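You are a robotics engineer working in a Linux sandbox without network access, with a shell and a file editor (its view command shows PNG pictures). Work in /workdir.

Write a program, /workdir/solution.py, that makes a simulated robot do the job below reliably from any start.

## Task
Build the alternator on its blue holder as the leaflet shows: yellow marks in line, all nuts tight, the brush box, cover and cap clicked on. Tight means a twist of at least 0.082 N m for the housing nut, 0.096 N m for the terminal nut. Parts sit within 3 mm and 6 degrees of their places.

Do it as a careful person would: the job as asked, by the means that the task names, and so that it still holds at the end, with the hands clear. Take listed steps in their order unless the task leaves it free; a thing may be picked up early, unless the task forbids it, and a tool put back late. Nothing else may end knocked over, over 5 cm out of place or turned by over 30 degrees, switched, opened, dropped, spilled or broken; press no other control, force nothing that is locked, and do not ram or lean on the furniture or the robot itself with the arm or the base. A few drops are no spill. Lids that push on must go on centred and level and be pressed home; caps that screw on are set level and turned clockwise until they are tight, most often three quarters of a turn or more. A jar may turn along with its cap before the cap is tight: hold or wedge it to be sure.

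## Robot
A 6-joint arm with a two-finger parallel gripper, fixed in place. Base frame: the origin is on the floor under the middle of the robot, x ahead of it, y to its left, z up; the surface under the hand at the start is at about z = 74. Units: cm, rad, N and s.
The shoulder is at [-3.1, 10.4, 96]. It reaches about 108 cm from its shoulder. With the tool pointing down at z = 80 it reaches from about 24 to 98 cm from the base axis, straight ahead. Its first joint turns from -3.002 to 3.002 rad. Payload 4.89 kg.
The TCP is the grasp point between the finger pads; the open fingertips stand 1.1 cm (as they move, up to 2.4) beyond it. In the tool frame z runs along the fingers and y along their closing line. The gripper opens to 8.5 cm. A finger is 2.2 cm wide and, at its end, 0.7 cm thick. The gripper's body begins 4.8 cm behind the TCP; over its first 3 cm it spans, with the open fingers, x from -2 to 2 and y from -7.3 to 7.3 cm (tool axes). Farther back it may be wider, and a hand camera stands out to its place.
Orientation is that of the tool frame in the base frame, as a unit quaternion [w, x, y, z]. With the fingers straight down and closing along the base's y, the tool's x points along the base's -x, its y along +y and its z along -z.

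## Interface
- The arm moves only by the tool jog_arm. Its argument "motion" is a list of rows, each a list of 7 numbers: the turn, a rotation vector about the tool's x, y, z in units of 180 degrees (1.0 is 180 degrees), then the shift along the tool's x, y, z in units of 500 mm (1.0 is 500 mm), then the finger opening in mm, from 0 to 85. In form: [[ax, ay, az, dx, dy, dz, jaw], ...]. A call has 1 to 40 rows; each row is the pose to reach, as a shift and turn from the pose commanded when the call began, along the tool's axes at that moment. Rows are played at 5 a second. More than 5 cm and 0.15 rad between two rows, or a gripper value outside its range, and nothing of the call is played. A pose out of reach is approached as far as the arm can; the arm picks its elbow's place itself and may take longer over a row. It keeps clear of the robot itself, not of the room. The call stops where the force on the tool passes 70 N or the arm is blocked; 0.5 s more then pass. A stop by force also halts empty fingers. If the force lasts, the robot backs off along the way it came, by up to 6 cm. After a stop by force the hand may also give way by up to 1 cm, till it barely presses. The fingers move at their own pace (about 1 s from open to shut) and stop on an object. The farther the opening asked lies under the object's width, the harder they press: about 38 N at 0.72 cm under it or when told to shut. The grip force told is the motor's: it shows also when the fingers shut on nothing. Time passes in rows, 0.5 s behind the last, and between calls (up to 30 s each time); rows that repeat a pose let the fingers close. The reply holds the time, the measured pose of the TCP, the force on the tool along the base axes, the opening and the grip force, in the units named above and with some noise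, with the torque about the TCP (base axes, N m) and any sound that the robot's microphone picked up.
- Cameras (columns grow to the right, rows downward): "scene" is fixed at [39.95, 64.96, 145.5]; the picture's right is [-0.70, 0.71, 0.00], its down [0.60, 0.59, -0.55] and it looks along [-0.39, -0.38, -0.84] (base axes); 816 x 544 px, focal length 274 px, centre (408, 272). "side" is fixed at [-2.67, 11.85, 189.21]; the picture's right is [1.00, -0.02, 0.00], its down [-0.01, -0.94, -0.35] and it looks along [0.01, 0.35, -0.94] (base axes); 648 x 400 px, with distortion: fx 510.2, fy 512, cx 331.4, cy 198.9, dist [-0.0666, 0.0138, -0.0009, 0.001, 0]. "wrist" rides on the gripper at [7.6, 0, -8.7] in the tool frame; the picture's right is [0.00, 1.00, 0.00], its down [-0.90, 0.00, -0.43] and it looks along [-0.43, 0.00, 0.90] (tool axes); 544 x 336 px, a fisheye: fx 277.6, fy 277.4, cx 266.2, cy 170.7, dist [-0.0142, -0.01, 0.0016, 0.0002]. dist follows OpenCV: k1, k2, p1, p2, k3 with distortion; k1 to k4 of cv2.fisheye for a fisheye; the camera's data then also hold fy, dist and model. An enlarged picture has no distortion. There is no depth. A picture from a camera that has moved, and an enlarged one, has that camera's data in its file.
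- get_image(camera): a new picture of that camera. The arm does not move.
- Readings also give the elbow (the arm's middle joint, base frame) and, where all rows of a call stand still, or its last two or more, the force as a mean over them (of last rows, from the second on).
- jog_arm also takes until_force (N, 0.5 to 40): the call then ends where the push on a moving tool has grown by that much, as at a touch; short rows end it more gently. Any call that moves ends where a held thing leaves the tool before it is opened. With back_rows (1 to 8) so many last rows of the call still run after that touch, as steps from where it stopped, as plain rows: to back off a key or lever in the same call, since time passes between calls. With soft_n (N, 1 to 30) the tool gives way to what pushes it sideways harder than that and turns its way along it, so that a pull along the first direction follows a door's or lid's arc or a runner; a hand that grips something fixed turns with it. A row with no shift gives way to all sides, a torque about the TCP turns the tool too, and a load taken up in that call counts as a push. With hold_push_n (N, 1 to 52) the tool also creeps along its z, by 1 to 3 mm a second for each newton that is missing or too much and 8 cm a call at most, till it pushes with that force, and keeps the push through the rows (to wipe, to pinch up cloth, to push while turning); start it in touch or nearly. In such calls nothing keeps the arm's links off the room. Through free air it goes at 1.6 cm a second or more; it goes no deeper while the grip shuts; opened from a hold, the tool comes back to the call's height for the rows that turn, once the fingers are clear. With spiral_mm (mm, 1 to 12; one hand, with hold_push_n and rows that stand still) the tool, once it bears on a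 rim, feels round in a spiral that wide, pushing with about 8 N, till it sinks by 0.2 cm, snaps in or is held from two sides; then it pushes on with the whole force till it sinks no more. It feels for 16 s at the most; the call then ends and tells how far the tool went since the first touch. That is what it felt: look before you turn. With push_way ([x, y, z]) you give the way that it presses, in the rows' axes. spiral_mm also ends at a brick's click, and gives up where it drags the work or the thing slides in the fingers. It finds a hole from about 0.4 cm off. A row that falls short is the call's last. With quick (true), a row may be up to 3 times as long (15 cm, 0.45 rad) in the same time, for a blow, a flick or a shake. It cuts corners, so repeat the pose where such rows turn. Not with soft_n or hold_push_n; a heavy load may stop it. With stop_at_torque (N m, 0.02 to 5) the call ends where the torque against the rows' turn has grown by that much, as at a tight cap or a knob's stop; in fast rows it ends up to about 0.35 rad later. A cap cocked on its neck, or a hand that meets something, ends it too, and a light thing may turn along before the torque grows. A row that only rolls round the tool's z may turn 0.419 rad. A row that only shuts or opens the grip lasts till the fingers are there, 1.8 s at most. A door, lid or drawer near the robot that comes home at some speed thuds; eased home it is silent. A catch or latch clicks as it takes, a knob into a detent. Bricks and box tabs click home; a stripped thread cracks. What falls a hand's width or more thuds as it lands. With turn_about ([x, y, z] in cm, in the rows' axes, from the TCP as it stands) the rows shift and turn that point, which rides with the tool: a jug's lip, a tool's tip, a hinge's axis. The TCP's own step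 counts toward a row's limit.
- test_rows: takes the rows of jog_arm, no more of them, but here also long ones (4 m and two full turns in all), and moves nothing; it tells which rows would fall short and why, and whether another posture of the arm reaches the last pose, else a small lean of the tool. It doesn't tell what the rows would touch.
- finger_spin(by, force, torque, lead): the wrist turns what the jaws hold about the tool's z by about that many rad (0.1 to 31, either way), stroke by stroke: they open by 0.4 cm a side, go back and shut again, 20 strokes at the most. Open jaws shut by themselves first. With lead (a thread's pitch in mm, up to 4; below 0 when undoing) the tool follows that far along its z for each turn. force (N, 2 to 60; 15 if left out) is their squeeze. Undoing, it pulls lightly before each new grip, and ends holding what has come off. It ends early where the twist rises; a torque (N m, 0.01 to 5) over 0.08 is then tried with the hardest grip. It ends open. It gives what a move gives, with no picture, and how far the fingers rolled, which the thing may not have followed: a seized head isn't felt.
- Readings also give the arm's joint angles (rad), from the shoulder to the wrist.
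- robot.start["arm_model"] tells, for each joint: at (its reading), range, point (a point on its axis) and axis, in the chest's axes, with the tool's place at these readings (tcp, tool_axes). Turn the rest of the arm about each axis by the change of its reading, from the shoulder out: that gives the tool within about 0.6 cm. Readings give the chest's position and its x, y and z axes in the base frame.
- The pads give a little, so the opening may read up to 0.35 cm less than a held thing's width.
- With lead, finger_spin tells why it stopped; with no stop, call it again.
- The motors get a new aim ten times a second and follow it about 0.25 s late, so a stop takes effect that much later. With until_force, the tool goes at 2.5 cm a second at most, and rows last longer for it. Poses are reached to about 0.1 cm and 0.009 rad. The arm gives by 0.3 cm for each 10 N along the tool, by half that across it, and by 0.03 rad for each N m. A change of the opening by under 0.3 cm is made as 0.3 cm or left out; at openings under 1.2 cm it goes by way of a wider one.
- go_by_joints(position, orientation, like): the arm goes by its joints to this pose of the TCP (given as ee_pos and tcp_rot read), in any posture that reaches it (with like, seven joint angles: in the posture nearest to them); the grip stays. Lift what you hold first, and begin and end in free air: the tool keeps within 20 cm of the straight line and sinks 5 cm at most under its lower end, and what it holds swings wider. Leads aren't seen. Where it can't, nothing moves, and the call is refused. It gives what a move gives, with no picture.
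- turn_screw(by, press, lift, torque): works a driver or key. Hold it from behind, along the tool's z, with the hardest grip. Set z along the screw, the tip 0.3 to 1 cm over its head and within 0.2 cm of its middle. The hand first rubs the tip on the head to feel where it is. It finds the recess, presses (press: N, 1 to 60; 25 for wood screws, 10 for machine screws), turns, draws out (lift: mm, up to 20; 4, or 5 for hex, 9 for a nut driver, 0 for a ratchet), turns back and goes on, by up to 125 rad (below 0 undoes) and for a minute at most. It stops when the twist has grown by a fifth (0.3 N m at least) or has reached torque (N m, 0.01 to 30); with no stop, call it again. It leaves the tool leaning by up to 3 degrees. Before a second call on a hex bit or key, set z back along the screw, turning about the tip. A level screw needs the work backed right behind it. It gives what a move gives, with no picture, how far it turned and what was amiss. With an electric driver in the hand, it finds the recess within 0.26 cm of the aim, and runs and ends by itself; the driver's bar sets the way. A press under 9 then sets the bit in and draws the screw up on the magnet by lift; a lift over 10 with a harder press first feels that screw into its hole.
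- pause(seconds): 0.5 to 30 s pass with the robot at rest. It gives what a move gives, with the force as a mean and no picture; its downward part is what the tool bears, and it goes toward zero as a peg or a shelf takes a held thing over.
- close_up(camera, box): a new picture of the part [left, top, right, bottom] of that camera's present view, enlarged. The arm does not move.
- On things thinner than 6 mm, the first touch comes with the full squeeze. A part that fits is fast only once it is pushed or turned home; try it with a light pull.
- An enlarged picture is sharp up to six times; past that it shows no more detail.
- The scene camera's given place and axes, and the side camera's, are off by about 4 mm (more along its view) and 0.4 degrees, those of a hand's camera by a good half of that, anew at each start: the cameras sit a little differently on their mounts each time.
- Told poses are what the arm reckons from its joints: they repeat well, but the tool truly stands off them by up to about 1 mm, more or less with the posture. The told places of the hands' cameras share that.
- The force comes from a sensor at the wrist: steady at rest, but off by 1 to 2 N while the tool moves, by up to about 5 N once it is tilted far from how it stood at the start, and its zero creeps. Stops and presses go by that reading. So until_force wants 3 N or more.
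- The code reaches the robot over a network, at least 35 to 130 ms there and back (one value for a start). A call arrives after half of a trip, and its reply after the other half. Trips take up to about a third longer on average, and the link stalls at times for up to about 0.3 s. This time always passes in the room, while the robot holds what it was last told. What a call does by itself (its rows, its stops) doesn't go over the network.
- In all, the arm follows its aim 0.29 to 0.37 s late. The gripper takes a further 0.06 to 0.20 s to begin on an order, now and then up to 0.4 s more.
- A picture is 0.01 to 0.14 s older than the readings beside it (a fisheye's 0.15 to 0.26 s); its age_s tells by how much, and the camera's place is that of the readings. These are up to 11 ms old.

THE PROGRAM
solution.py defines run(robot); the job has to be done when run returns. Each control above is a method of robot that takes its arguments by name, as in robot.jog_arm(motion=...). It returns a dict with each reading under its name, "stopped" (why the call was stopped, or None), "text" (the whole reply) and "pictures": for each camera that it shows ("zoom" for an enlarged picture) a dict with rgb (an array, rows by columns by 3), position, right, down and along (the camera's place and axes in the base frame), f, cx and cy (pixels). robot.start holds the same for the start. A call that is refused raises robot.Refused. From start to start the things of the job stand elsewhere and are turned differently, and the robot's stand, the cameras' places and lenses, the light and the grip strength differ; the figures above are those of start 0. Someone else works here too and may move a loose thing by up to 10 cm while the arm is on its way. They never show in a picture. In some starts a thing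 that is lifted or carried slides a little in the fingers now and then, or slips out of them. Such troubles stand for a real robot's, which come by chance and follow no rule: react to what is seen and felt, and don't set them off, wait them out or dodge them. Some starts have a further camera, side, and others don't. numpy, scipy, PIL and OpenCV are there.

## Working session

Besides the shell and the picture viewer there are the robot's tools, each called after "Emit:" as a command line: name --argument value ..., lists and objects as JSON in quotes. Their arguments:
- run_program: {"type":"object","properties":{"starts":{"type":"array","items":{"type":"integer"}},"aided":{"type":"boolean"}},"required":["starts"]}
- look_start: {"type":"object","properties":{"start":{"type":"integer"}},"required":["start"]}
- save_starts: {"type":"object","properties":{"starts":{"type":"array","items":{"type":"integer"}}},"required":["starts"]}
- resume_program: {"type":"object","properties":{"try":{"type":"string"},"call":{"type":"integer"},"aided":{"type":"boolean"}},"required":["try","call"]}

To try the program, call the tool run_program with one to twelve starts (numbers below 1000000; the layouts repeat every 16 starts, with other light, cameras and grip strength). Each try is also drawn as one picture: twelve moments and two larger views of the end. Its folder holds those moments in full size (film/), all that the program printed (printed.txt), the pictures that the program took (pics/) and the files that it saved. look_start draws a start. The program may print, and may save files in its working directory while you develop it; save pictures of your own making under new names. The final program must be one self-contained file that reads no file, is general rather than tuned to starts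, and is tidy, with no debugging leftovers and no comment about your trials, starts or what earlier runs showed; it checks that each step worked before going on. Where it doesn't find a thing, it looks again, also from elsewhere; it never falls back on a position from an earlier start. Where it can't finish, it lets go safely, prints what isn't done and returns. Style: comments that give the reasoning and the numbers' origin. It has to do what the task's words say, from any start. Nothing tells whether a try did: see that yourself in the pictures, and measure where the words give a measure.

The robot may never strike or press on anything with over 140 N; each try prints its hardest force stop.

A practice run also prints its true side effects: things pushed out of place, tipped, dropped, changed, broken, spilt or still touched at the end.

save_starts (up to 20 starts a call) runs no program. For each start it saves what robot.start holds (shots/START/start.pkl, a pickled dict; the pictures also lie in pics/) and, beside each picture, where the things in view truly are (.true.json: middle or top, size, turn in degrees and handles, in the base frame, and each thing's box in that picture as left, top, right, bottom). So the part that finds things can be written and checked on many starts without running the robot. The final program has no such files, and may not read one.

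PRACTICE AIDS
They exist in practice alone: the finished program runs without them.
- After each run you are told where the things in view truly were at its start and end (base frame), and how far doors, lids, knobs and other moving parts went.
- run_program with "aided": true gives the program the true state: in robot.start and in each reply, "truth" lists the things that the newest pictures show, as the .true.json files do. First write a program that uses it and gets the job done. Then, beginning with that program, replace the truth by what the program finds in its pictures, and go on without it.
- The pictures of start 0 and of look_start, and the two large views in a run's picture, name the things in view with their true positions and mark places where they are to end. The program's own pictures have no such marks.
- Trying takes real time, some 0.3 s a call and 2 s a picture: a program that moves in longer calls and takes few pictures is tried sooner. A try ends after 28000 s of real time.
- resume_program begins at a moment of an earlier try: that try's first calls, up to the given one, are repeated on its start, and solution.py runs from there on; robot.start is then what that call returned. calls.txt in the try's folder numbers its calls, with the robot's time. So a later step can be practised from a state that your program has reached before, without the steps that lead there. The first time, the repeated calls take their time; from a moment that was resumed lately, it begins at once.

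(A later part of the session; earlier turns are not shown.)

View /workdir/tmp/s.png

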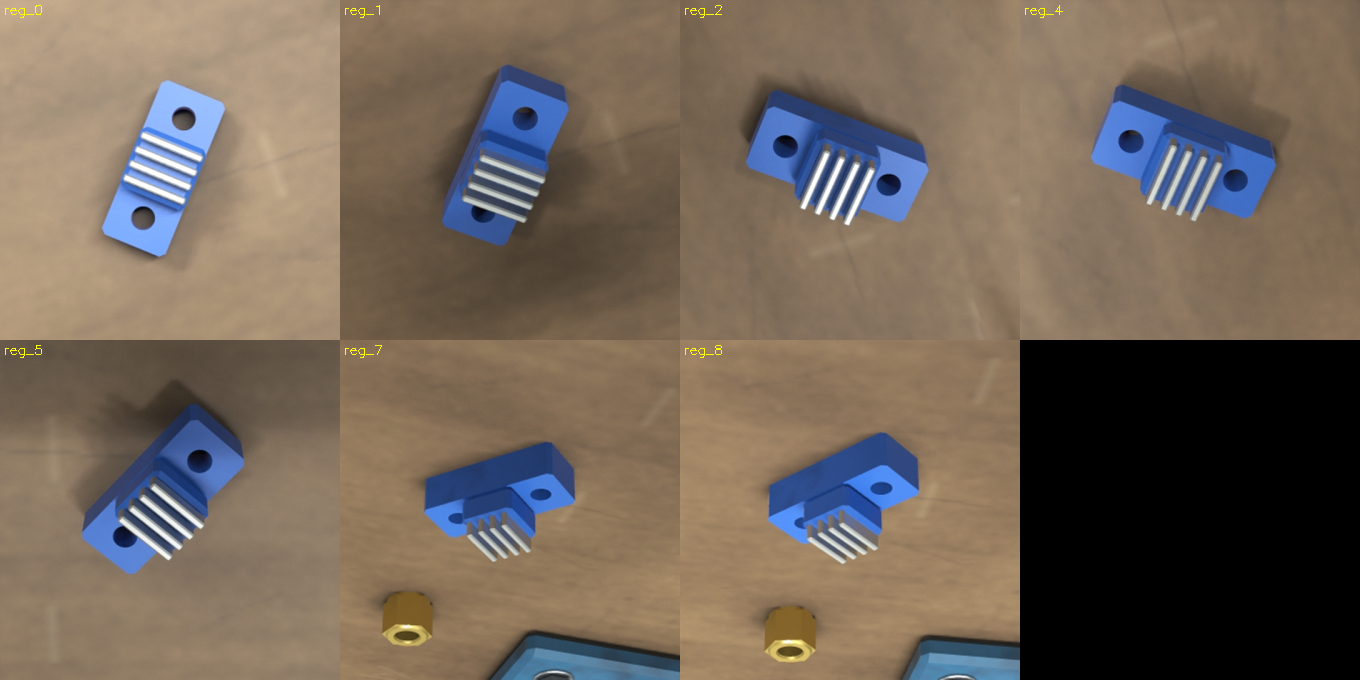

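Emit:
run_program --starts '[132,145,148,149,162,163,164,165,166,167,168,169]'

```text
start 132: the program ran to its end; ended at 1464 s after 861 calls; force stops 0; side effects: none; picture: runs/054_start132/film.png
truly, at the start (base frame, cm): drive end housing middle [26.3, 56.8, 78.9], turned -110.0 degrees; large bearing middle [35.9, 30.0, 74.5], turned 34.0 degrees; wound stator middle [8.5, 66.7, 76.2], turned 21.0 degrees; small rotor middle [43.3, 39.0, 80.9], turned 39.0 degrees; small bearing middle [34.1, 48.3, 74.4], turned 125.0 degrees; bearing sleeve middle [28.0, 40.4, 74.5], turned 32.0 degrees; slip ring housing middle [34.9, 86.1, 79.0], turned 154.0 degrees; small rectifier middle [64.6, 39.7, 75.0], turned -37.0 degrees; blue regulator middle [41.9, 21.6, 75.0], turned 125.0 degrees; terminal bush middle [33.4, 34.5, 75.2], turned 37.0 degrees; housing nut middle [72.1, 23.1, 74.5], turned 40.0 degrees; housing nut middle [50.7, 58.2, 74.5], turned 101.0 degrees; housing nut middle [51.7, 27.4, 74.5], turned 124.0 degrees; housing nut middle [58.9, 31.9, 74.5], turned 165.0 degrees; brush box middle [56.7, 14.4, 75.0], turned -92.0 degrees; end cover middle [82.9, 33.9, 76.3], turned -21.0 degrees
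truly, at the end (base frame, cm): drive end housing middle [45.6, 48.7, 82.5], turned -45.0 degrees; large bearing middle [45.5, 48.9, 78.6], turned 67.0 degrees; wound stator middle [45.5, 48.9, 81.8], turned -9.0 degrees; small rotor middle [45.5, 48.9, 81.9], turned 60.0 degrees; small bearing middle [45.5, 48.9, 85.0], turned 134.0 degrees; bearing sleeve middle [45.5, 48.9, 85.0], turned 33.0 degrees; slip ring housing middle [45.5, 48.9, 87.5], turned -45.0 degrees; small rectifier middle [46.4, 49.8, 87.1], turned -45.0 degrees; blue regulator middle [43.0, 46.4, 87.1], turned 135.0 degrees; terminal bush middle [46.9, 45.6, 89.2], turned 14.0 degrees; housing nut middle [46.2, 42.8, 86.6], turned 59.0 degrees; housing nut middle [51.6, 48.9, 86.6], turned -82.0 degrees; housing nut middle [45.4, 55.1, 86.6], turned -160.0 degrees; housing nut middle [39.3, 49.6, 86.6], turned -77.0 degrees; brush box middle [45.0, 48.4, 88.2], turned -45.0 degrees; end cover middle [45.5, 48.9, 88.4], turned -45.0 degrees
Done: drive end housing.
Done: large bearing.
Done: stator.
Done: rotor.
Done: small bearing.
Done: sleeve.
Done: slip ring housing.
Done: housing nut.
Done: regulator.
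Done: rectifier.
Trying again: the part slipped out of the fingers.
Done: brush box.
Done: cover.
Done: bush.
Done: terminal nut.
Done: cap.
The alternator is built.

start 145: the program ran to its end; ended at 1570 s after 872 calls; force stops 0; side effects: none; picture: runs/054_start145/film.png
truly, at the start (base frame, cm): drive end housing middle [26.1, 37.8, 78.9], turned -61.0 degrees; large bearing middle [77.8, 34.5, 74.5], turned 165.0 degrees; wound stator middle [26.2, 65.4, 76.2], turned -69.0 degrees; small rotor middle [41.7, 55.2, 80.9], turned -100.0 degrees; small bearing middle [46.7, 13.6, 74.4], turned 80.0 degrees; bearing sleeve middle [35.5, 44.7, 74.5], turned 162.0 degrees; slip ring housing middle [2.7, 60.9, 79.0], turned -108.0 degrees; small rectifier middle [65.0, 36.6, 75.0], turned 162.0 degrees; blue regulator middle [52.9, 57.1, 75.0], turned -38.0 degrees; terminal bush middle [60.9, 19.6, 75.2], turned -132.0 degrees; housing nut middle [60.1, 25.6, 74.5], turned 150.0 degrees; housing nut middle [89.8, 18.7, 74.5], turned -126.0 degrees; housing nut middle [33.8, 29.0, 74.5], turned 71.0 degrees; housing nut middle [66.9, 26.5, 74.5], turned -65.0 degrees; brush box middle [46.8, 33.3, 75.0], turned 112.0 degrees; end cover middle [75.9, 17.7, 76.3], turned 38.0 degrees
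truly, at the end (base frame, cm): drive end housing middle [49.1, 45.1, 82.5], turned -45.0 degrees; large bearing middle [48.9, 45.4, 78.6], turned -179.0 degrees; wound stator middle [49.0, 45.3, 81.8], turned -98.0 degrees; small rotor middle [48.9, 45.4, 81.9], turned -96.0 degrees; small bearing middle [48.9, 45.3, 85.0], turned 140.0 degrees; bearing sleeve middle [49.0, 45.3, 85.0], turned 147.0 degrees; slip ring housing middle [49.0, 45.4, 87.5], turned -45.0 degrees; small rectifier middle [49.9, 46.3, 87.1], turned -45.0 degrees; blue regulator middle [46.4, 42.9, 87.0], turned -45.0 degrees; terminal bush middle [50.3, 42.1, 89.2], turned -109.0 degrees; housing nut middle [42.8, 46.1, 86.6], turned -102.0 degrees; housing nut middle [49.7, 39.2, 86.6], turned -16.0 degrees; housing nut middle [55.1, 45.3, 86.6], turned 93.0 degrees; housing nut middle [48.9, 51.5, 86.6], turned 125.0 degrees; brush box middle [48.5, 44.9, 88.2], turned -44.0 degrees; end cover middle [49.0, 45.4, 88.4], turned -45.0 degrees
Done: drive end housing.
Done: large bearing.
Done: stator.
Done: rotor.
Done: small bearing.
Done: sleeve.
Done: slip ring housing.
Trying again: the fingers did not get the housing nut.
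Trying again: the housing nut is not where it was.
Done: housing nut.
Done: regulator.
Done: rectifier.
Done: brush box.
Done: cover.
Done: bush.
Done: terminal nut.
Done: cap.
The alternator is built.

start 148: the program ran to its end; ended at 1707 s after 897 calls; force stops 0; side effects: none; picture: runs/054_start148/film.png
truly, at the start (base frame, cm): drive end housing middle [26.3, 56.8, 78.9], turned -110.0 degrees; large bearing middle [35.9, 30.0, 74.5], turned 34.0 degrees; wound stator middle [8.5, 66.7, 76.2], turned 21.0 degrees; small rotor middle [43.3, 39.0, 80.9], turned 39.0 degrees; small bearing middle [34.1, 48.3, 74.4], turned 125.0 degrees; bearing sleeve middle [28.0, 40.4, 74.5], turned 32.0 degrees; slip ring housing middle [34.9, 86.1, 79.0], turned 154.0 degrees; small rectifier middle [64.6, 39.7, 75.0], turned -37.0 degrees; blue regulator middle [41.9, 21.6, 75.0], turned 125.0 degrees; terminal bush middle [33.4, 34.5, 75.2], turned 37.0 degrees; housing nut middle [72.1, 23.1, 74.5], turned 40.0 degrees; housing nut middle [50.7, 58.2, 74.5], turned 101.0 degrees; housing nut middle [51.7, 27.4, 74.5], turned 124.0 degrees; housing nut middle [58.9, 31.9, 74.5], turned 165.0 degrees; brush box middle [56.7, 14.4, 75.0], turned -92.0 degrees; end cover middle [82.9, 33.9, 76.3], turned -21.0 degrees
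truly, at the end (base frame, cm): drive end housing middle [45.6, 48.7, 82.5], turned -45.0 degrees; large bearing middle [45.4, 48.9, 78.6], turned 38.0 degrees; wound stator middle [45.5, 48.9, 81.8], turned -25.0 degrees; small rotor middle [45.4, 48.9, 81.9], turned 105.0 degrees; small bearing middle [45.4, 48.9, 85.0], turned 103.0 degrees; bearing sleeve middle [45.5, 48.9, 85.0], turned 19.0 degrees; slip ring housing middle [45.5, 48.9, 87.5], turned -45.0 degrees; small rectifier middle [46.4, 49.8, 87.1], turned -45.0 degrees; blue regulator middle [43.0, 46.3, 87.1], turned 135.0 degrees; terminal bush middle [46.9, 45.6, 89.2], turned 44.0 degrees; housing nut middle [46.2, 42.8, 86.6], turned 58.0 degrees; housing nut middle [51.6, 48.9, 86.6], turned 119.0 degrees; housing nut middle [45.4, 55.0, 86.6], turned -158.0 degrees; housing nut middle [39.3, 49.6, 86.6], turned -87.0 degrees; brush box middle [45.0, 48.4, 88.2], turned -45.0 degrees; end cover middle [45.5, 48.9, 88.4], turned -45.0 degrees
Trying again: the part slipped out of the fingers.
Done: drive end housing.
Trying again: the part slipped out of the fingers.
Done: large bearing.
Done: stator.
Trying again: the part slipped out of the fingers.
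Done: rotor.
Done: small bearing.
Done: sleeve.
Done: slip ring housing.
Done: housing nut.
Done: regulator.
Done: rectifier.
Done: brush box.
Done: cover.
Done: bush.
Done: terminal nut.
Done: cap.
The alternator is built.

start 149: the program ran to its end; ended at 1429 s after 778 calls; force stops 0; side effects: none; picture: runs/054_start149/film.png
truly, at the start (base frame, cm): drive end housing middle [25.7, 49.1, 78.9], turned -112.0 degrees; large bearing middle [40.1, 43.5, 74.5], turned 120.0 degrees; wound stator middle [16.0, 65.5, 76.2], turned -136.0 degrees; small rotor middle [33.1, 66.3, 80.9], turned -34.0 degrees; small bearing middle [49.9, 35.7, 74.4], turned -69.0 degrees; bearing sleeve middle [46.4, 69.3, 74.5], turned -126.0 degrees; slip ring housing middle [23.9, 91.6, 79.0], turned 107.0 degrees; small rectifier middle [58.7, 44.7, 75.0], turned -36.0 degrees; blue regulator middle [64.4, 26.0, 75.0], turned 162.0 degrees; terminal bush middle [76.2, 52.8, 75.2], turned -62.0 degrees; housing nut middle [52.0, 40.7, 74.5], turned -141.0 degrees; housing nut middle [64.9, 50.7, 74.5], turned -14.0 degrees; housing nut middle [53.7, 31.3, 74.5], turned -29.0 degrees; housing nut middle [62.8, 54.3, 74.5], turned -51.0 degrees; brush box middle [42.1, 28.4, 75.0], turned 137.0 degrees; end cover middle [85.2, 48.2, 76.3], turned -36.0 degrees
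truly, at the end (base frame, cm): drive end housing middle [45.6, 55.8, 82.5], turned -45.0 degrees; large bearing middle [45.4, 56.0, 78.6], turned 121.0 degrees; wound stator middle [45.5, 55.9, 81.8], turned -153.0 degrees; small rotor middle [45.4, 56.0, 81.9], turned -35.0 degrees; small bearing middle [45.4, 55.9, 85.0], turned -53.0 degrees; bearing sleeve middle [45.5, 56.0, 85.0], turned -126.0 degrees; slip ring housing middle [45.5, 56.0, 87.5], turned -45.0 degrees; small rectifier middle [46.3, 56.9, 87.1], turned -45.0 degrees; blue regulator middle [42.9, 53.5, 87.1], turned 135.0 degrees; terminal bush middle [46.9, 52.7, 89.2], turned -84.0 degrees; housing nut middle [51.6, 56.0, 86.6], turned 109.0 degrees; housing nut middle [45.4, 62.1, 86.6], turned 30.0 degrees; housing nut middle [46.2, 49.8, 86.6], turned -4.0 degrees; housing nut middle [39.3, 56.7, 86.6], turned 102.0 degrees; brush box middle [45.0, 55.5, 88.2], turned -44.0 degrees; end cover middle [45.5, 56.0, 88.4], turned -45.0 degrees
Done: drive end housing.
Done: large bearing.
Done: stator.
Done: rotor.
Done: small bearing.
Done: sleeve.
Done: slip ring housing.
Done: housing nut.
Done: regulator.
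Done: rectifier.
Done: brush box.
Done: cover.
Done: bush.
Trying again: the part slipped out of the fingers.
Done: terminal nut.
Done: cap.
The alternator is built.

start 162: the program ran to its end; ended at 1667 s after 928 calls; force stops 0; side effects: none; picture: runs/054_start162/film.png
truly, at the start (base frame, cm): drive end housing middle [59.1, 10.1, 78.9], turned -90.0 degrees; large bearing middle [40.2, -21.8, 74.5], turned -29.0 degrees; wound stator middle [40.2, 26.9, 76.2], turned 24.0 degrees; small rotor middle [35.2, 8.5, 80.9], turned -75.0 degrees; small bearing middle [39.7, -55.0, 74.4], turned -4.0 degrees; bearing sleeve middle [43.7, -49.7, 74.5], turned -14.0 degrees; slip ring housing middle [65.0, 29.8, 79.0], turned -23.0 degrees; small rectifier middle [47.5, -10.4, 75.0], turned 33.0 degrees; blue regulator middle [54.6, -32.5, 75.0], turned 150.0 degrees; terminal bush middle [61.6, -47.4, 75.2], turned -161.0 degrees; housing nut middle [58.1, -42.2, 74.5], turned -150.0 degrees; housing nut middle [49.2, -18.4, 74.5], turned -175.0 degrees; housing nut middle [50.1, -37.3, 74.5], turned -168.0 degrees; housing nut middle [63.3, -34.5, 74.5], turned -102.0 degrees; brush box middle [46.0, -28.4, 75.0], turned 123.0 degrees; end cover middle [78.6, -41.3, 76.3], turned -96.0 degrees
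truly, at the end (base frame, cm): drive end housing middle [61.7, -12.8, 82.5], turned -90.0 degrees; large bearing middle [61.7, -12.5, 78.6], turned 18.0 degrees; wound stator middle [61.7, -12.5, 81.8], turned -22.0 degrees; small rotor middle [61.7, -12.5, 81.9], turned -88.0 degrees; small bearing middle [61.7, -12.5, 85.0], turned 39.0 degrees; bearing sleeve middle [61.7, -12.5, 85.0], turned 31.0 degrees; slip ring housing middle [61.7, -12.5, 87.5], turned -90.0 degrees; small rectifier middle [63.0, -12.6, 87.1], turned -90.0 degrees; blue regulator middle [58.1, -12.5, 87.1], turned 89.0 degrees; terminal bush middle [61.6, -47.4, 75.2], turned -161.0 degrees; housing nut middle [57.9, -17.4, 86.6], turned -177.0 degrees; housing nut middle [66.0, -8.2, 86.6], turned 136.0 degrees; brush box middle [61.0, -12.5, 88.2], turned -91.0 degrees; end cover middle [68.2, -29.7, 76.4], turned -136.0 degrees; terminal nut middle [73.1, -57.1, 74.4], turned 129.0 degrees; terminal cap middle [41.4, -40.9, 74.7], turned -109.0 degrees
Done: drive end housing.
Done: large bearing.
Done: stator.
Done: rotor.
Trying again: the part slipped out of the fingers.
Done: small bearing.
Done: sleeve.
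Done: slip ring housing.
Trying again: the part slipped out of the fingers.
Done: housing nut.
Done: regulator.
Done: rectifier.
Done: brush box.
Trying again: the part slipped out of the fingers.
Trying again: the cover is not where it was.
Trying again: the cover is not where it was.
Trying again: the fingers did not get the cover.
Trying again: the cover is not where it was.
Trying again: the fingers did not get the cover.
Trying again: the cover is not where it was.
Trying again: the cover is not where it was.
Trying again: the fingers did not get the cover.
Stopped, as the cover would not go in.  Not done: cover, bush, cap, terminal nut.

start 163: the program ran to its end; ended at 1478 s after 837 calls; force stops 0; side effects: none; picture: runs/054_start163/film.png
truly, at the start (base frame, cm): drive end housing middle [41.0, 7.2, 78.9], turned -125.0 degrees; large bearing middle [58.8, 15.8, 74.5], turned 174.0 degrees; wound stator middle [42.8, 42.3, 76.2], turned 11.0 degrees; small rotor middle [69.2, 11.8, 81.2], turned -123.0 degrees; small bearing middle [73.4, -32.1, 74.4], turned 82.0 degrees; bearing sleeve middle [71.3, 2.2, 74.5], turned 101.0 degrees; slip ring housing middle [59.5, 34.9, 79.0], turned 64.0 degrees; small rectifier middle [67.5, -24.1, 75.0], turned -11.0 degrees; blue regulator middle [53.5, -35.2, 75.0], turned -155.0 degrees; terminal bush middle [54.5, -26.8, 75.2], turned -178.0 degrees; housing nut middle [35.2, -35.4, 74.5], turned -178.0 degrees; housing nut middle [71.3, -5.0, 74.5], turned 150.0 degrees; housing nut middle [63.7, -15.7, 74.5], turned -74.0 degrees; housing nut middle [43.3, -31.9, 74.5], turned 28.0 degrees; brush box middle [60.8, -35.1, 75.0], turned 156.0 degrees; end cover middle [75.3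, -44.2, 76.3], turned -15.0 degrees
truly, at the end (base frame, cm): drive end housing middle [61.7, -2.8, 82.5], turned -90.0 degrees; large bearing middle [61.7, -2.5, 78.6], turned 143.0 degrees; wound stator middle [61.7, -2.5, 81.8], turned -35.0 degrees; small rotor middle [61.7, -2.5, 81.9], turned -135.0 degrees; small bearing middle [61.7, -2.5, 85.0], turned 155.0 degrees; bearing sleeve middle [61.7, -2.5, 85.0], turned 95.0 degrees; slip ring housing middle [61.7, -2.5, 87.5], turned -90.0 degrees; small rectifier middle [62.9, -2.5, 87.1], turned -90.0 degrees; blue regulator middle [58.1, -2.4, 87.1], turned -89.0 degrees; terminal bush middle [60.3, -5.9, 89.2], turned -134.0 degrees; housing nut middle [57.9, -7.3, 86.6], turned -172.0 degrees; housing nut middle [57.9, 2.3, 86.6], turned -70.0 degrees; housing nut middle [66.0, -6.8, 86.6], turned -86.0 degrees; housing nut middle [66.0, 1.9, 86.6], turned 92.0 degrees; brush box middle [61.0, -2.5, 88.2], turned -91.0 degrees; end cover middle [61.7, -2.5, 88.4], turned -90.0 degrees
Done: drive end housing.
Done: large bearing.
Done: stator.
Done: rotor.
Trying again: the part slipped out of the fingers.
Trying again: the small bearing is not where it was.
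Done: small bearing.
Done: sleeve.
Done: slip ring housing.
Done: housing nut.
Done: regulator.
Done: rectifier.
Done: brush box.
Done: cover.
Done: bush.
Trying again: the terminal nut is not where it was.
Done: terminal nut.
Done: cap.
The alternator is built.

start 164: the program ran to its end; ended at 1449 s after 816 calls; force stops 0; side effects: none; picture: runs/054_start164/film.png
truly, at the start (base frame, cm): drive end housing middle [26.3, 56.8, 78.9], turned -110.0 degrees; large bearing middle [35.9, 30.0, 74.5], turned 34.0 degrees; wound stator middle [8.5, 66.7, 76.2], turned 21.0 degrees; small rotor middle [43.3, 39.0, 80.9], turned 39.0 degrees; small bearing middle [34.1, 48.3, 74.4], turned 125.0 degrees; bearing sleeve middle [28.0, 40.4, 74.5], turned 32.0 degrees; slip ring housing middle [34.9, 86.1, 79.0], turned 154.0 degrees; small rectifier middle [64.6, 39.7, 75.0], turned -37.0 degrees; blue regulator middle [41.9, 21.6, 75.0], turned 125.0 degrees; terminal bush middle [33.4, 34.5, 75.2], turned 37.0 degrees; housing nut middle [72.1, 23.1, 74.5], turned 40.0 degrees; housing nut middle [50.7, 58.2, 74.5], turned 101.0 degrees; housing nut middle [51.7, 27.4, 74.5], turned 124.0 degrees; housing nut middle [58.9, 31.9, 74.5], turned 165.0 degrees; brush box middle [56.7, 14.4, 75.0], turned -92.0 degrees; end cover middle [82.9, 33.9, 76.3], turned -21.0 degrees
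truly, at the end (base frame, cm): drive end housing middle [45.6, 48.7, 82.5], turned -45.0 degrees; large bearing middle [45.4, 48.9, 78.6], turned 67.0 degrees; wound stator middle [45.5, 48.9, 81.8], turned -10.0 degrees; small rotor middle [45.4, 48.9, 81.9], turned 62.0 degrees; small bearing middle [45.5, 48.9, 85.0], turned 138.0 degrees; bearing sleeve middle [45.5, 48.9, 85.0], turned 31.0 degrees; slip ring housing middle [45.5, 48.9, 87.5], turned -45.0 degrees; small rectifier middle [46.4, 49.8, 87.1], turned -45.0 degrees; blue regulator middle [42.9, 46.3, 87.1], turned 135.0 degrees; terminal bush middle [46.9, 45.6, 89.2], turned 44.0 degrees; housing nut middle [46.2, 42.8, 86.6], turned 53.0 degrees; housing nut middle [45.4, 55.0, 86.6], turned 142.0 degrees; housing nut middle [39.3, 49.6, 86.6], turned -152.0 degrees; housing nut middle [51.6, 48.9, 86.6], turned 74.0 degrees; brush box middle [45.0, 48.4, 88.2], turned -46.0 degrees; end cover middle [45.5, 48.9, 88.4], turned -46.0 degrees
Trying again: the fingers did not get the housing nut.
Trying again: the housing nut is not where it was.
Done: drive end housing.
Done: large bearing.
Done: stator.
Done: rotor.
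Done: small bearing.
Done: sleeve.
Done: slip ring housing.
Done: housing nut.
Done: regulator.
Done: rectifier.
Done: brush box.
Done: cover.
Done: bush.
Done: terminal nut.
Done: cap.
The alternator is built.

start 165: the program ran to its end; ended at 1444 s after 780 calls; force stops 0; side effects: none; picture: runs/054_start165/film.png
truly, at the start (base frame, cm): drive end housing middle [25.7, 49.1, 78.9], turned -112.0 degrees; large bearing middle [40.1, 43.5, 74.5], turned 120.0 degrees; wound stator middle [16.0, 65.5, 76.2], turned -136.0 degrees; small rotor middle [33.1, 66.3, 80.9], turned -34.0 degrees; small bearing middle [49.9, 35.7, 74.4], turned -69.0 degrees; bearing sleeve middle [46.4, 69.3, 74.5], turned -126.0 degrees; slip ring housing middle [23.9, 91.6, 79.0], turned 107.0 degrees; small rectifier middle [58.7, 44.7, 75.0], turned -36.0 degrees; blue regulator middle [64.4, 26.0, 75.0], turned 162.0 degrees; terminal bush middle [76.2, 52.8, 75.2], turned -62.0 degrees; housing nut middle [52.0, 40.7, 74.5], turned -141.0 degrees; housing nut middle [64.9, 50.7, 74.5], turned -14.0 degrees; housing nut middle [53.7, 31.3, 74.5], turned -29.0 degrees; housing nut middle [62.8, 54.3, 74.5], turned -51.0 degrees; brush box middle [42.1, 28.4, 75.0], turned 137.0 degrees; end cover middle [85.2, 48.2, 76.3], turned -36.0 degrees
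truly, at the end (base frame, cm): drive end housing middle [45.6, 55.8, 82.5], turned -45.0 degrees; large bearing middle [45.4, 56.0, 78.6], turned 120.0 degrees; wound stator middle [45.4, 56.0, 81.8], turned -151.0 degrees; small rotor middle [45.4, 56.0, 81.9], turned -32.0 degrees; small bearing middle [45.4, 56.0, 85.0], turned -50.0 degrees; bearing sleeve middle [45.4, 56.0, 85.0], turned -123.0 degrees; slip ring housing middle [45.5, 56.0, 87.5], turned -45.0 degrees; small rectifier middle [46.4, 56.9, 87.1], turned -45.0 degrees; blue regulator middle [42.9, 53.4, 87.1], turned 135.0 degrees; terminal bush middle [46.9, 52.7, 89.2], turned -84.0 degrees; housing nut middle [51.6, 56.0, 86.6], turned 132.0 degrees; housing nut middle [45.4, 62.1, 86.6], turned 27.0 degrees; housing nut middle [46.2, 49.8, 86.6], turned -65.0 degrees; housing nut middle [39.3, 56.7, 86.6], turned 36.0 degrees; brush box middle [45.0, 55.5, 88.2], turned -46.0 degrees; end cover middle [45.5, 56.0, 88.4], turned -45.0 degrees
Done: drive end housing.
Done: large bearing.
Done: stator.
Done: rotor.
Done: small bearing.
Done: sleeve.
Done: slip ring housing.
Done: housing nut.
Trying again: the regulator stopped 0.3 cm short of its seat.
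Done: regulator.
Done: rectifier.
Done: brush box.
Done: cover.
Done: bush.
Done: terminal nut.
Done: cap.
The alternator is built.

start 166: the program ran to its end; ended at 1127 s after 614 calls; force stops 0; side effects: alt cover is still touched; picture: runs/054_start166/film.png
truly, at the start (base frame, cm): drive end housing middle [20.8, 56.2, 78.9], turned 122.0 degrees; large bearing middle [60.4, 30.1, 74.5], turned -85.0 degrees; wound stator middle [12.6, 77.4, 76.2], turned 174.0 degrees; small rotor middle [47.7, 63.5, 80.9], turned -44.0 degrees; small bearing middle [74.3, 27.9, 74.4], turned 131.0 degrees; bearing sleeve middle [58.1, 13.1, 74.5], turned 154.0 degrees; slip ring housing middle [38.1, 88.4, 79.0], turned 87.0 degrees; small rectifier middle [67.6, 43.3, 75.0], turned 53.0 degrees; blue regulator middle [49.6, 26.8, 75.0], turned -50.0 degrees; terminal bush middle [64.2, 23.6, 75.2], turned 141.0 degrees; housing nut middle [39.6, 32.8, 74.5], turned -46.0 degrees; housing nut middle [59.7, 57.3, 74.5], turned 1.0 degrees; housing nut middle [33.9, 32.9, 74.5], turned -127.0 degrees; housing nut middle [35.6, 51.2, 74.5], turned -53.0 degrees; brush box middle [38.8, 43.4, 75.0], turned -85.0 degrees; end cover middle [85.9, 29.9, 76.3], turned 129.0 degrees
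truly, at the end (base frame, cm): drive end housing middle [49.2, 52.2, 82.5], turned -45.0 degrees; large bearing middle [49.0, 52.4, 78.6], turned -53.0 degrees; wound stator middle [49.0, 52.4, 81.8], turned 143.0 degrees; small rotor middle [49.0, 52.4, 81.9], turned -30.0 degrees; small bearing middle [49.0, 52.4, 85.0], turned 161.0 degrees; slip ring housing middle [49.0, 52.5, 87.5], turned -45.0 degrees; small rectifier middle [49.9, 53.4, 87.1], turned -45.0 degrees; blue regulator middle [46.4, 50.0, 87.1], turned -45.0 degrees; terminal bush middle [64.2, 23.6, 75.2], turned 141.0 degrees; housing nut middle [49.7, 46.3, 86.6], turned -127.0 degrees; brush box middle [48.5, 52.0, 88.2], turned -46.0 degrees; end cover middle [85.9, 30.0, 99.3], turned 129.0 degrees; terminal nut middle [65.6, 34.6, 74.4], turned -131.0 degrees; terminal cap middle [71.0, 12.2, 74.7], turned -64.0 degrees; planet carrier middle [94.9, 20.6, 78.3], turned -45.0 degrees; sun gear middle [99.8, 15.7, 82.0], turned -45.0 degrees
Done: drive end housing.
Done: large bearing.
Done: stator.
Done: rotor.
Done: small bearing.
Done: sleeve.
Done: slip ring housing.
Done: housing nut.
Done: regulator.
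Done: rectifier.
Done: brush box.
Trying again: there is no way for the arm.
Stopped, as there is no place to set the cover down.  Not done: cover, bush, cap, terminal nut.

start 167: the program ran to its end; ended at 1373 s after 737 calls; force stops 0; side effects: none; picture: runs/054_start167/film.png
truly, at the start (base frame, cm): drive end housing middle [39.9, 41.2, 78.9], turned -139.0 degrees; large bearing middle [59.9, 30.3, 74.5], turned -156.0 degrees; wound stator middle [30.5, 73.7, 76.2], turned -25.0 degrees; small rotor middle [57.7, 53.3, 80.9], turned -96.0 degrees; small bearing middle [70.0, 22.7, 74.4], turned -44.0 degrees; bearing sleeve middle [77.0, 24.9, 74.5], turned 55.0 degrees; slip ring housing middle [34.9, 58.1, 79.0], turned -38.0 degrees; small rectifier middle [72.3, 38.5, 75.0], turned 153.0 degrees; blue regulator middle [84.4, 24.6, 75.0], turned -38.0 degrees; terminal bush middle [61.6, 9.0, 75.2], turned 177.0 degrees; housing nut middle [80.7, 28.2, 74.5], turned 114.0 degrees; housing nut middle [48.0, 23.5, 74.5], turned -12.0 degrees; housing nut middle [65.1, 18.9, 74.5], turned -165.0 degrees; housing nut middle [69.2, 49.6, 74.5], turned 50.0 degrees; brush box middle [62.7, 0.5, 75.0], turned 81.0 degrees; end cover middle [95.5, 31.0, 76.3], turned 64.0 degrees
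truly, at the end (base frame, cm): drive end housing middle [56.2, 45.1, 82.5], turned -45.0 degrees; large bearing middle [56.0, 45.3, 78.6], turned -143.0 degrees; wound stator middle [56.0, 45.3, 81.8], turned -55.0 degrees; small rotor middle [56.0, 45.3, 81.9], turned -90.0 degrees; small bearing middle [56.0, 45.3, 85.0], turned -14.0 degrees; bearing sleeve middle [56.0, 45.3, 85.0], turned 98.0 degrees; slip ring housing middle [56.1, 45.4, 87.5], turned -45.0 degrees; small rectifier middle [56.9, 46.3, 87.1], turned -45.0 degrees; blue regulator middle [53.5, 42.9, 87.1], turned -45.0 degrees; terminal bush middle [57.5, 42.1, 89.2], turned -145.0 degrees; housing nut middle [49.9, 46.1, 86.6], turned -33.0 degrees; housing nut middle [56.0, 51.5, 86.6], turned 12.0 degrees; housing nut middle [56.8, 39.2, 86.6], turned 174.0 degrees; housing nut middle [62.2, 45.3, 86.6], turned 101.0 degrees; brush box middle [55.6, 44.9, 88.2], turned -46.0 degrees; end cover middle [56.1, 45.4, 88.4], turned -45.0 degrees
Done: drive end housing.
Done: large bearing.
Done: stator.
Done: rotor.
Done: small bearing.
Done: sleeve.
Trying again: the slip ring housing is not where it was.
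Done: slip ring housing.
Done: housing nut.
Done: regulator.
Done: rectifier.
Done: brush box.
Done: cover.
Done: bush.
Done: terminal nut.
Done: cap.
The alternator is built.

start 168: the program ran to its end; ended at 1720 s after 1021 calls; force stops 0; side effects: none; picture: runs/054_start168/film.png
truly, at the start (base frame, cm): drive end housing middle [42.8, 14.5, 78.9], turned -118.0 degrees; large bearing middle [51.6, -39.1, 74.5], turned 8.0 degrees; wound stator middle [56.5, 33.2, 76.2], turned -67.0 degrees; small rotor middle [51.1, -3.3, 80.9], turned 19.0 degrees; small bearing middle [50.4, -50.5, 74.4], turned 145.0 degrees; bearing sleeve middle [55.8, -31.9, 74.5], turned 100.0 degrees; slip ring housing middle [65.6, 16.4, 79.0], turned -91.0 degrees; small rectifier middle [64.2, -31.8, 75.0], turned 96.0 degrees; blue regulator middle [50.3, -29.0, 75.0], turned -46.0 degrees; terminal bush middle [38.2, -49.7, 75.2], turned 71.0 degrees; housing nut middle [53.9, -23.5, 74.5], turned 9.0 degrees; housing nut middle [75.7, -37.6, 74.5], turned 12.0 degrees; housing nut middle [57.2, -44.5, 74.5], turned -9.0 degrees; housing nut middle [46.7, -13.7, 74.5], turned 145.0 degrees; brush box middle [42.8, -47.7, 75.0], turned 6.0 degrees; end cover middle [81.7, -47.6, 76.3], turned -28.0 degrees
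truly, at the end (base frame, cm): drive end housing middle [61.7, -12.7, 82.5], turned -90.0 degrees; large bearing middle [61.7, -12.4, 78.6], turned 37.0 degrees; wound stator middle [61.7, -12.4, 81.8], turned -158.0 degrees; small rotor middle [61.7, -12.4, 81.9], turned 24.0 degrees; small bearing middle [61.7, -12.4, 85.0], turned 174.0 degrees; bearing sleeve middle [61.7, -12.5, 85.0], turned 114.0 degrees; slip ring housing middle [61.7, -12.5, 87.5], turned -91.0 degrees; small rectifier middle [63.0, -12.5, 87.1], turned -90.0 degrees; blue regulator middle [58.0, -12.4, 87.1], turned -90.0 degrees; terminal bush middle [60.3, -15.8, 89.2], turned 108.0 degrees; housing nut middle [57.9, -7.6, 86.6], turned -144.0 degrees; housing nut middle [57.9, -17.3, 86.6], turned -52.0 degrees; housing nut middle [66.0, -8.1, 86.6], turned -98.0 degrees; housing nut middle [66.0, -16.8, 86.6], turned 133.0 degrees; brush box middle [61.0, -12.5, 88.2], turned -91.0 degrees; end cover middle [61.7, -12.5, 88.4], turned -90.0 degrees
Done: drive end housing.
Done: large bearing.
Trying again: the part slipped out of the fingers.
Done: stator.
Done: rotor.
Done: small bearing.
Done: sleeve.
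Done: slip ring housing.
Done: housing nut.
Done: regulator.
Trying again: the part slipped out of the fingers.
Done: rectifier.
Trying again: the part slipped out of the fingers.
Done: brush box.
Done: cover.
Done: bush.
Trying again: the part slipped out of the fingers.
Done: terminal nut.
Done: cap.
The alternator is built.

start 169: the program ran to its end; ended at 1582 s after 945 calls; force stops 0; side effects: none; picture: runs/054_start169/film.png
truly, at the start (base frame, cm): drive end housing middle [45.9, 14.4, 78.9], turned 10.0 degrees; large bearing middle [48.0, -2.9, 74.5], turned 64.0 degrees; wound stator middle [42.8, 46.4, 76.2], turned -58.0 degrees; small rotor middle [69.2, 4.9, 80.9], turned -163.0 degrees; small bearing middle [31.6, -17.8, 74.4], turned -130.0 degrees; bearing sleeve middle [54.2, -7.4, 74.5], turned 102.0 degrees; slip ring housing middle [76.7, 43.6, 79.0], turned -45.0 degrees; small rectifier middle [70.3, -13.0, 75.0], turned -90.0 degrees; blue regulator middle [50.6, -27.5, 75.0], turned 14.0 degrees; terminal bush middle [67.6, -39.9, 75.2], turned 99.0 degrees; housing nut middle [33.4, 2.8, 74.5], turned 141.0 degrees; housing nut middle [61.1, -14.5, 74.5], turned 51.0 degrees; housing nut middle [43.6, -10.6, 74.5], turned 40.0 degrees; housing nut middle [60.1, -34.4, 74.5], turned -129.0 degrees; brush box middle [51.0, 3.3, 75.0], turned -158.0 degrees; end cover middle [79.1, -31.0, 76.3], turned 44.0 degrees
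truly, at the end (base frame, cm): drive end housing middle [61.7, 7.3, 82.5], turned -90.0 degrees; large bearing middle [61.7, 7.5, 78.6], turned 123.0 degrees; wound stator middle [61.7, 7.6, 81.8], turned -104.0 degrees; small rotor middle [61.7, 7.5, 81.9], turned -150.0 degrees; small bearing middle [61.7, 7.5, 85.0], turned -54.0 degrees; bearing sleeve middle [61.7, 7.5, 85.0], turned 130.0 degrees; slip ring housing middle [61.7, 7.6, 87.5], turned -91.0 degrees; small rectifier middle [63.0, 7.6, 87.1], turned -90.0 degrees; blue regulator middle [58.1, 7.6, 87.1], turned 90.0 degrees; terminal bush middle [60.3, 4.2, 89.2], turned 80.0 degrees; housing nut middle [66.1, 11.9, 86.6], turned -27.0 degrees; housing nut middle [66.0, 3.2, 86.6], turned 103.0 degrees; housing nut middle [57.9, 12.4, 86.6], turned 170.0 degrees; housing nut middle [57.9, 2.7, 86.6], turned -173.0 degrees; brush box middle [61.0, 7.6, 88.2], turned -90.0 degrees; end cover middle [61.7, 7.6, 88.4], turned -90.0 degrees
Trying again: the fingers did not get the brush box.
Trying again: the brush box is not where it was.
Done: drive end housing.
Trying again: the part slipped out of the fingers.
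Done: large bearing.
Done: stator.
Done: rotor.
Done: small bearing.
Done: sleeve.
Done: slip ring housing.
Done: housing nut.
Done: regulator.
Done: rectifier.
Done: brush box.
Done: cover.
Done: bush.
Done: terminal nut.
Done: cap.
The alternator is built.
```

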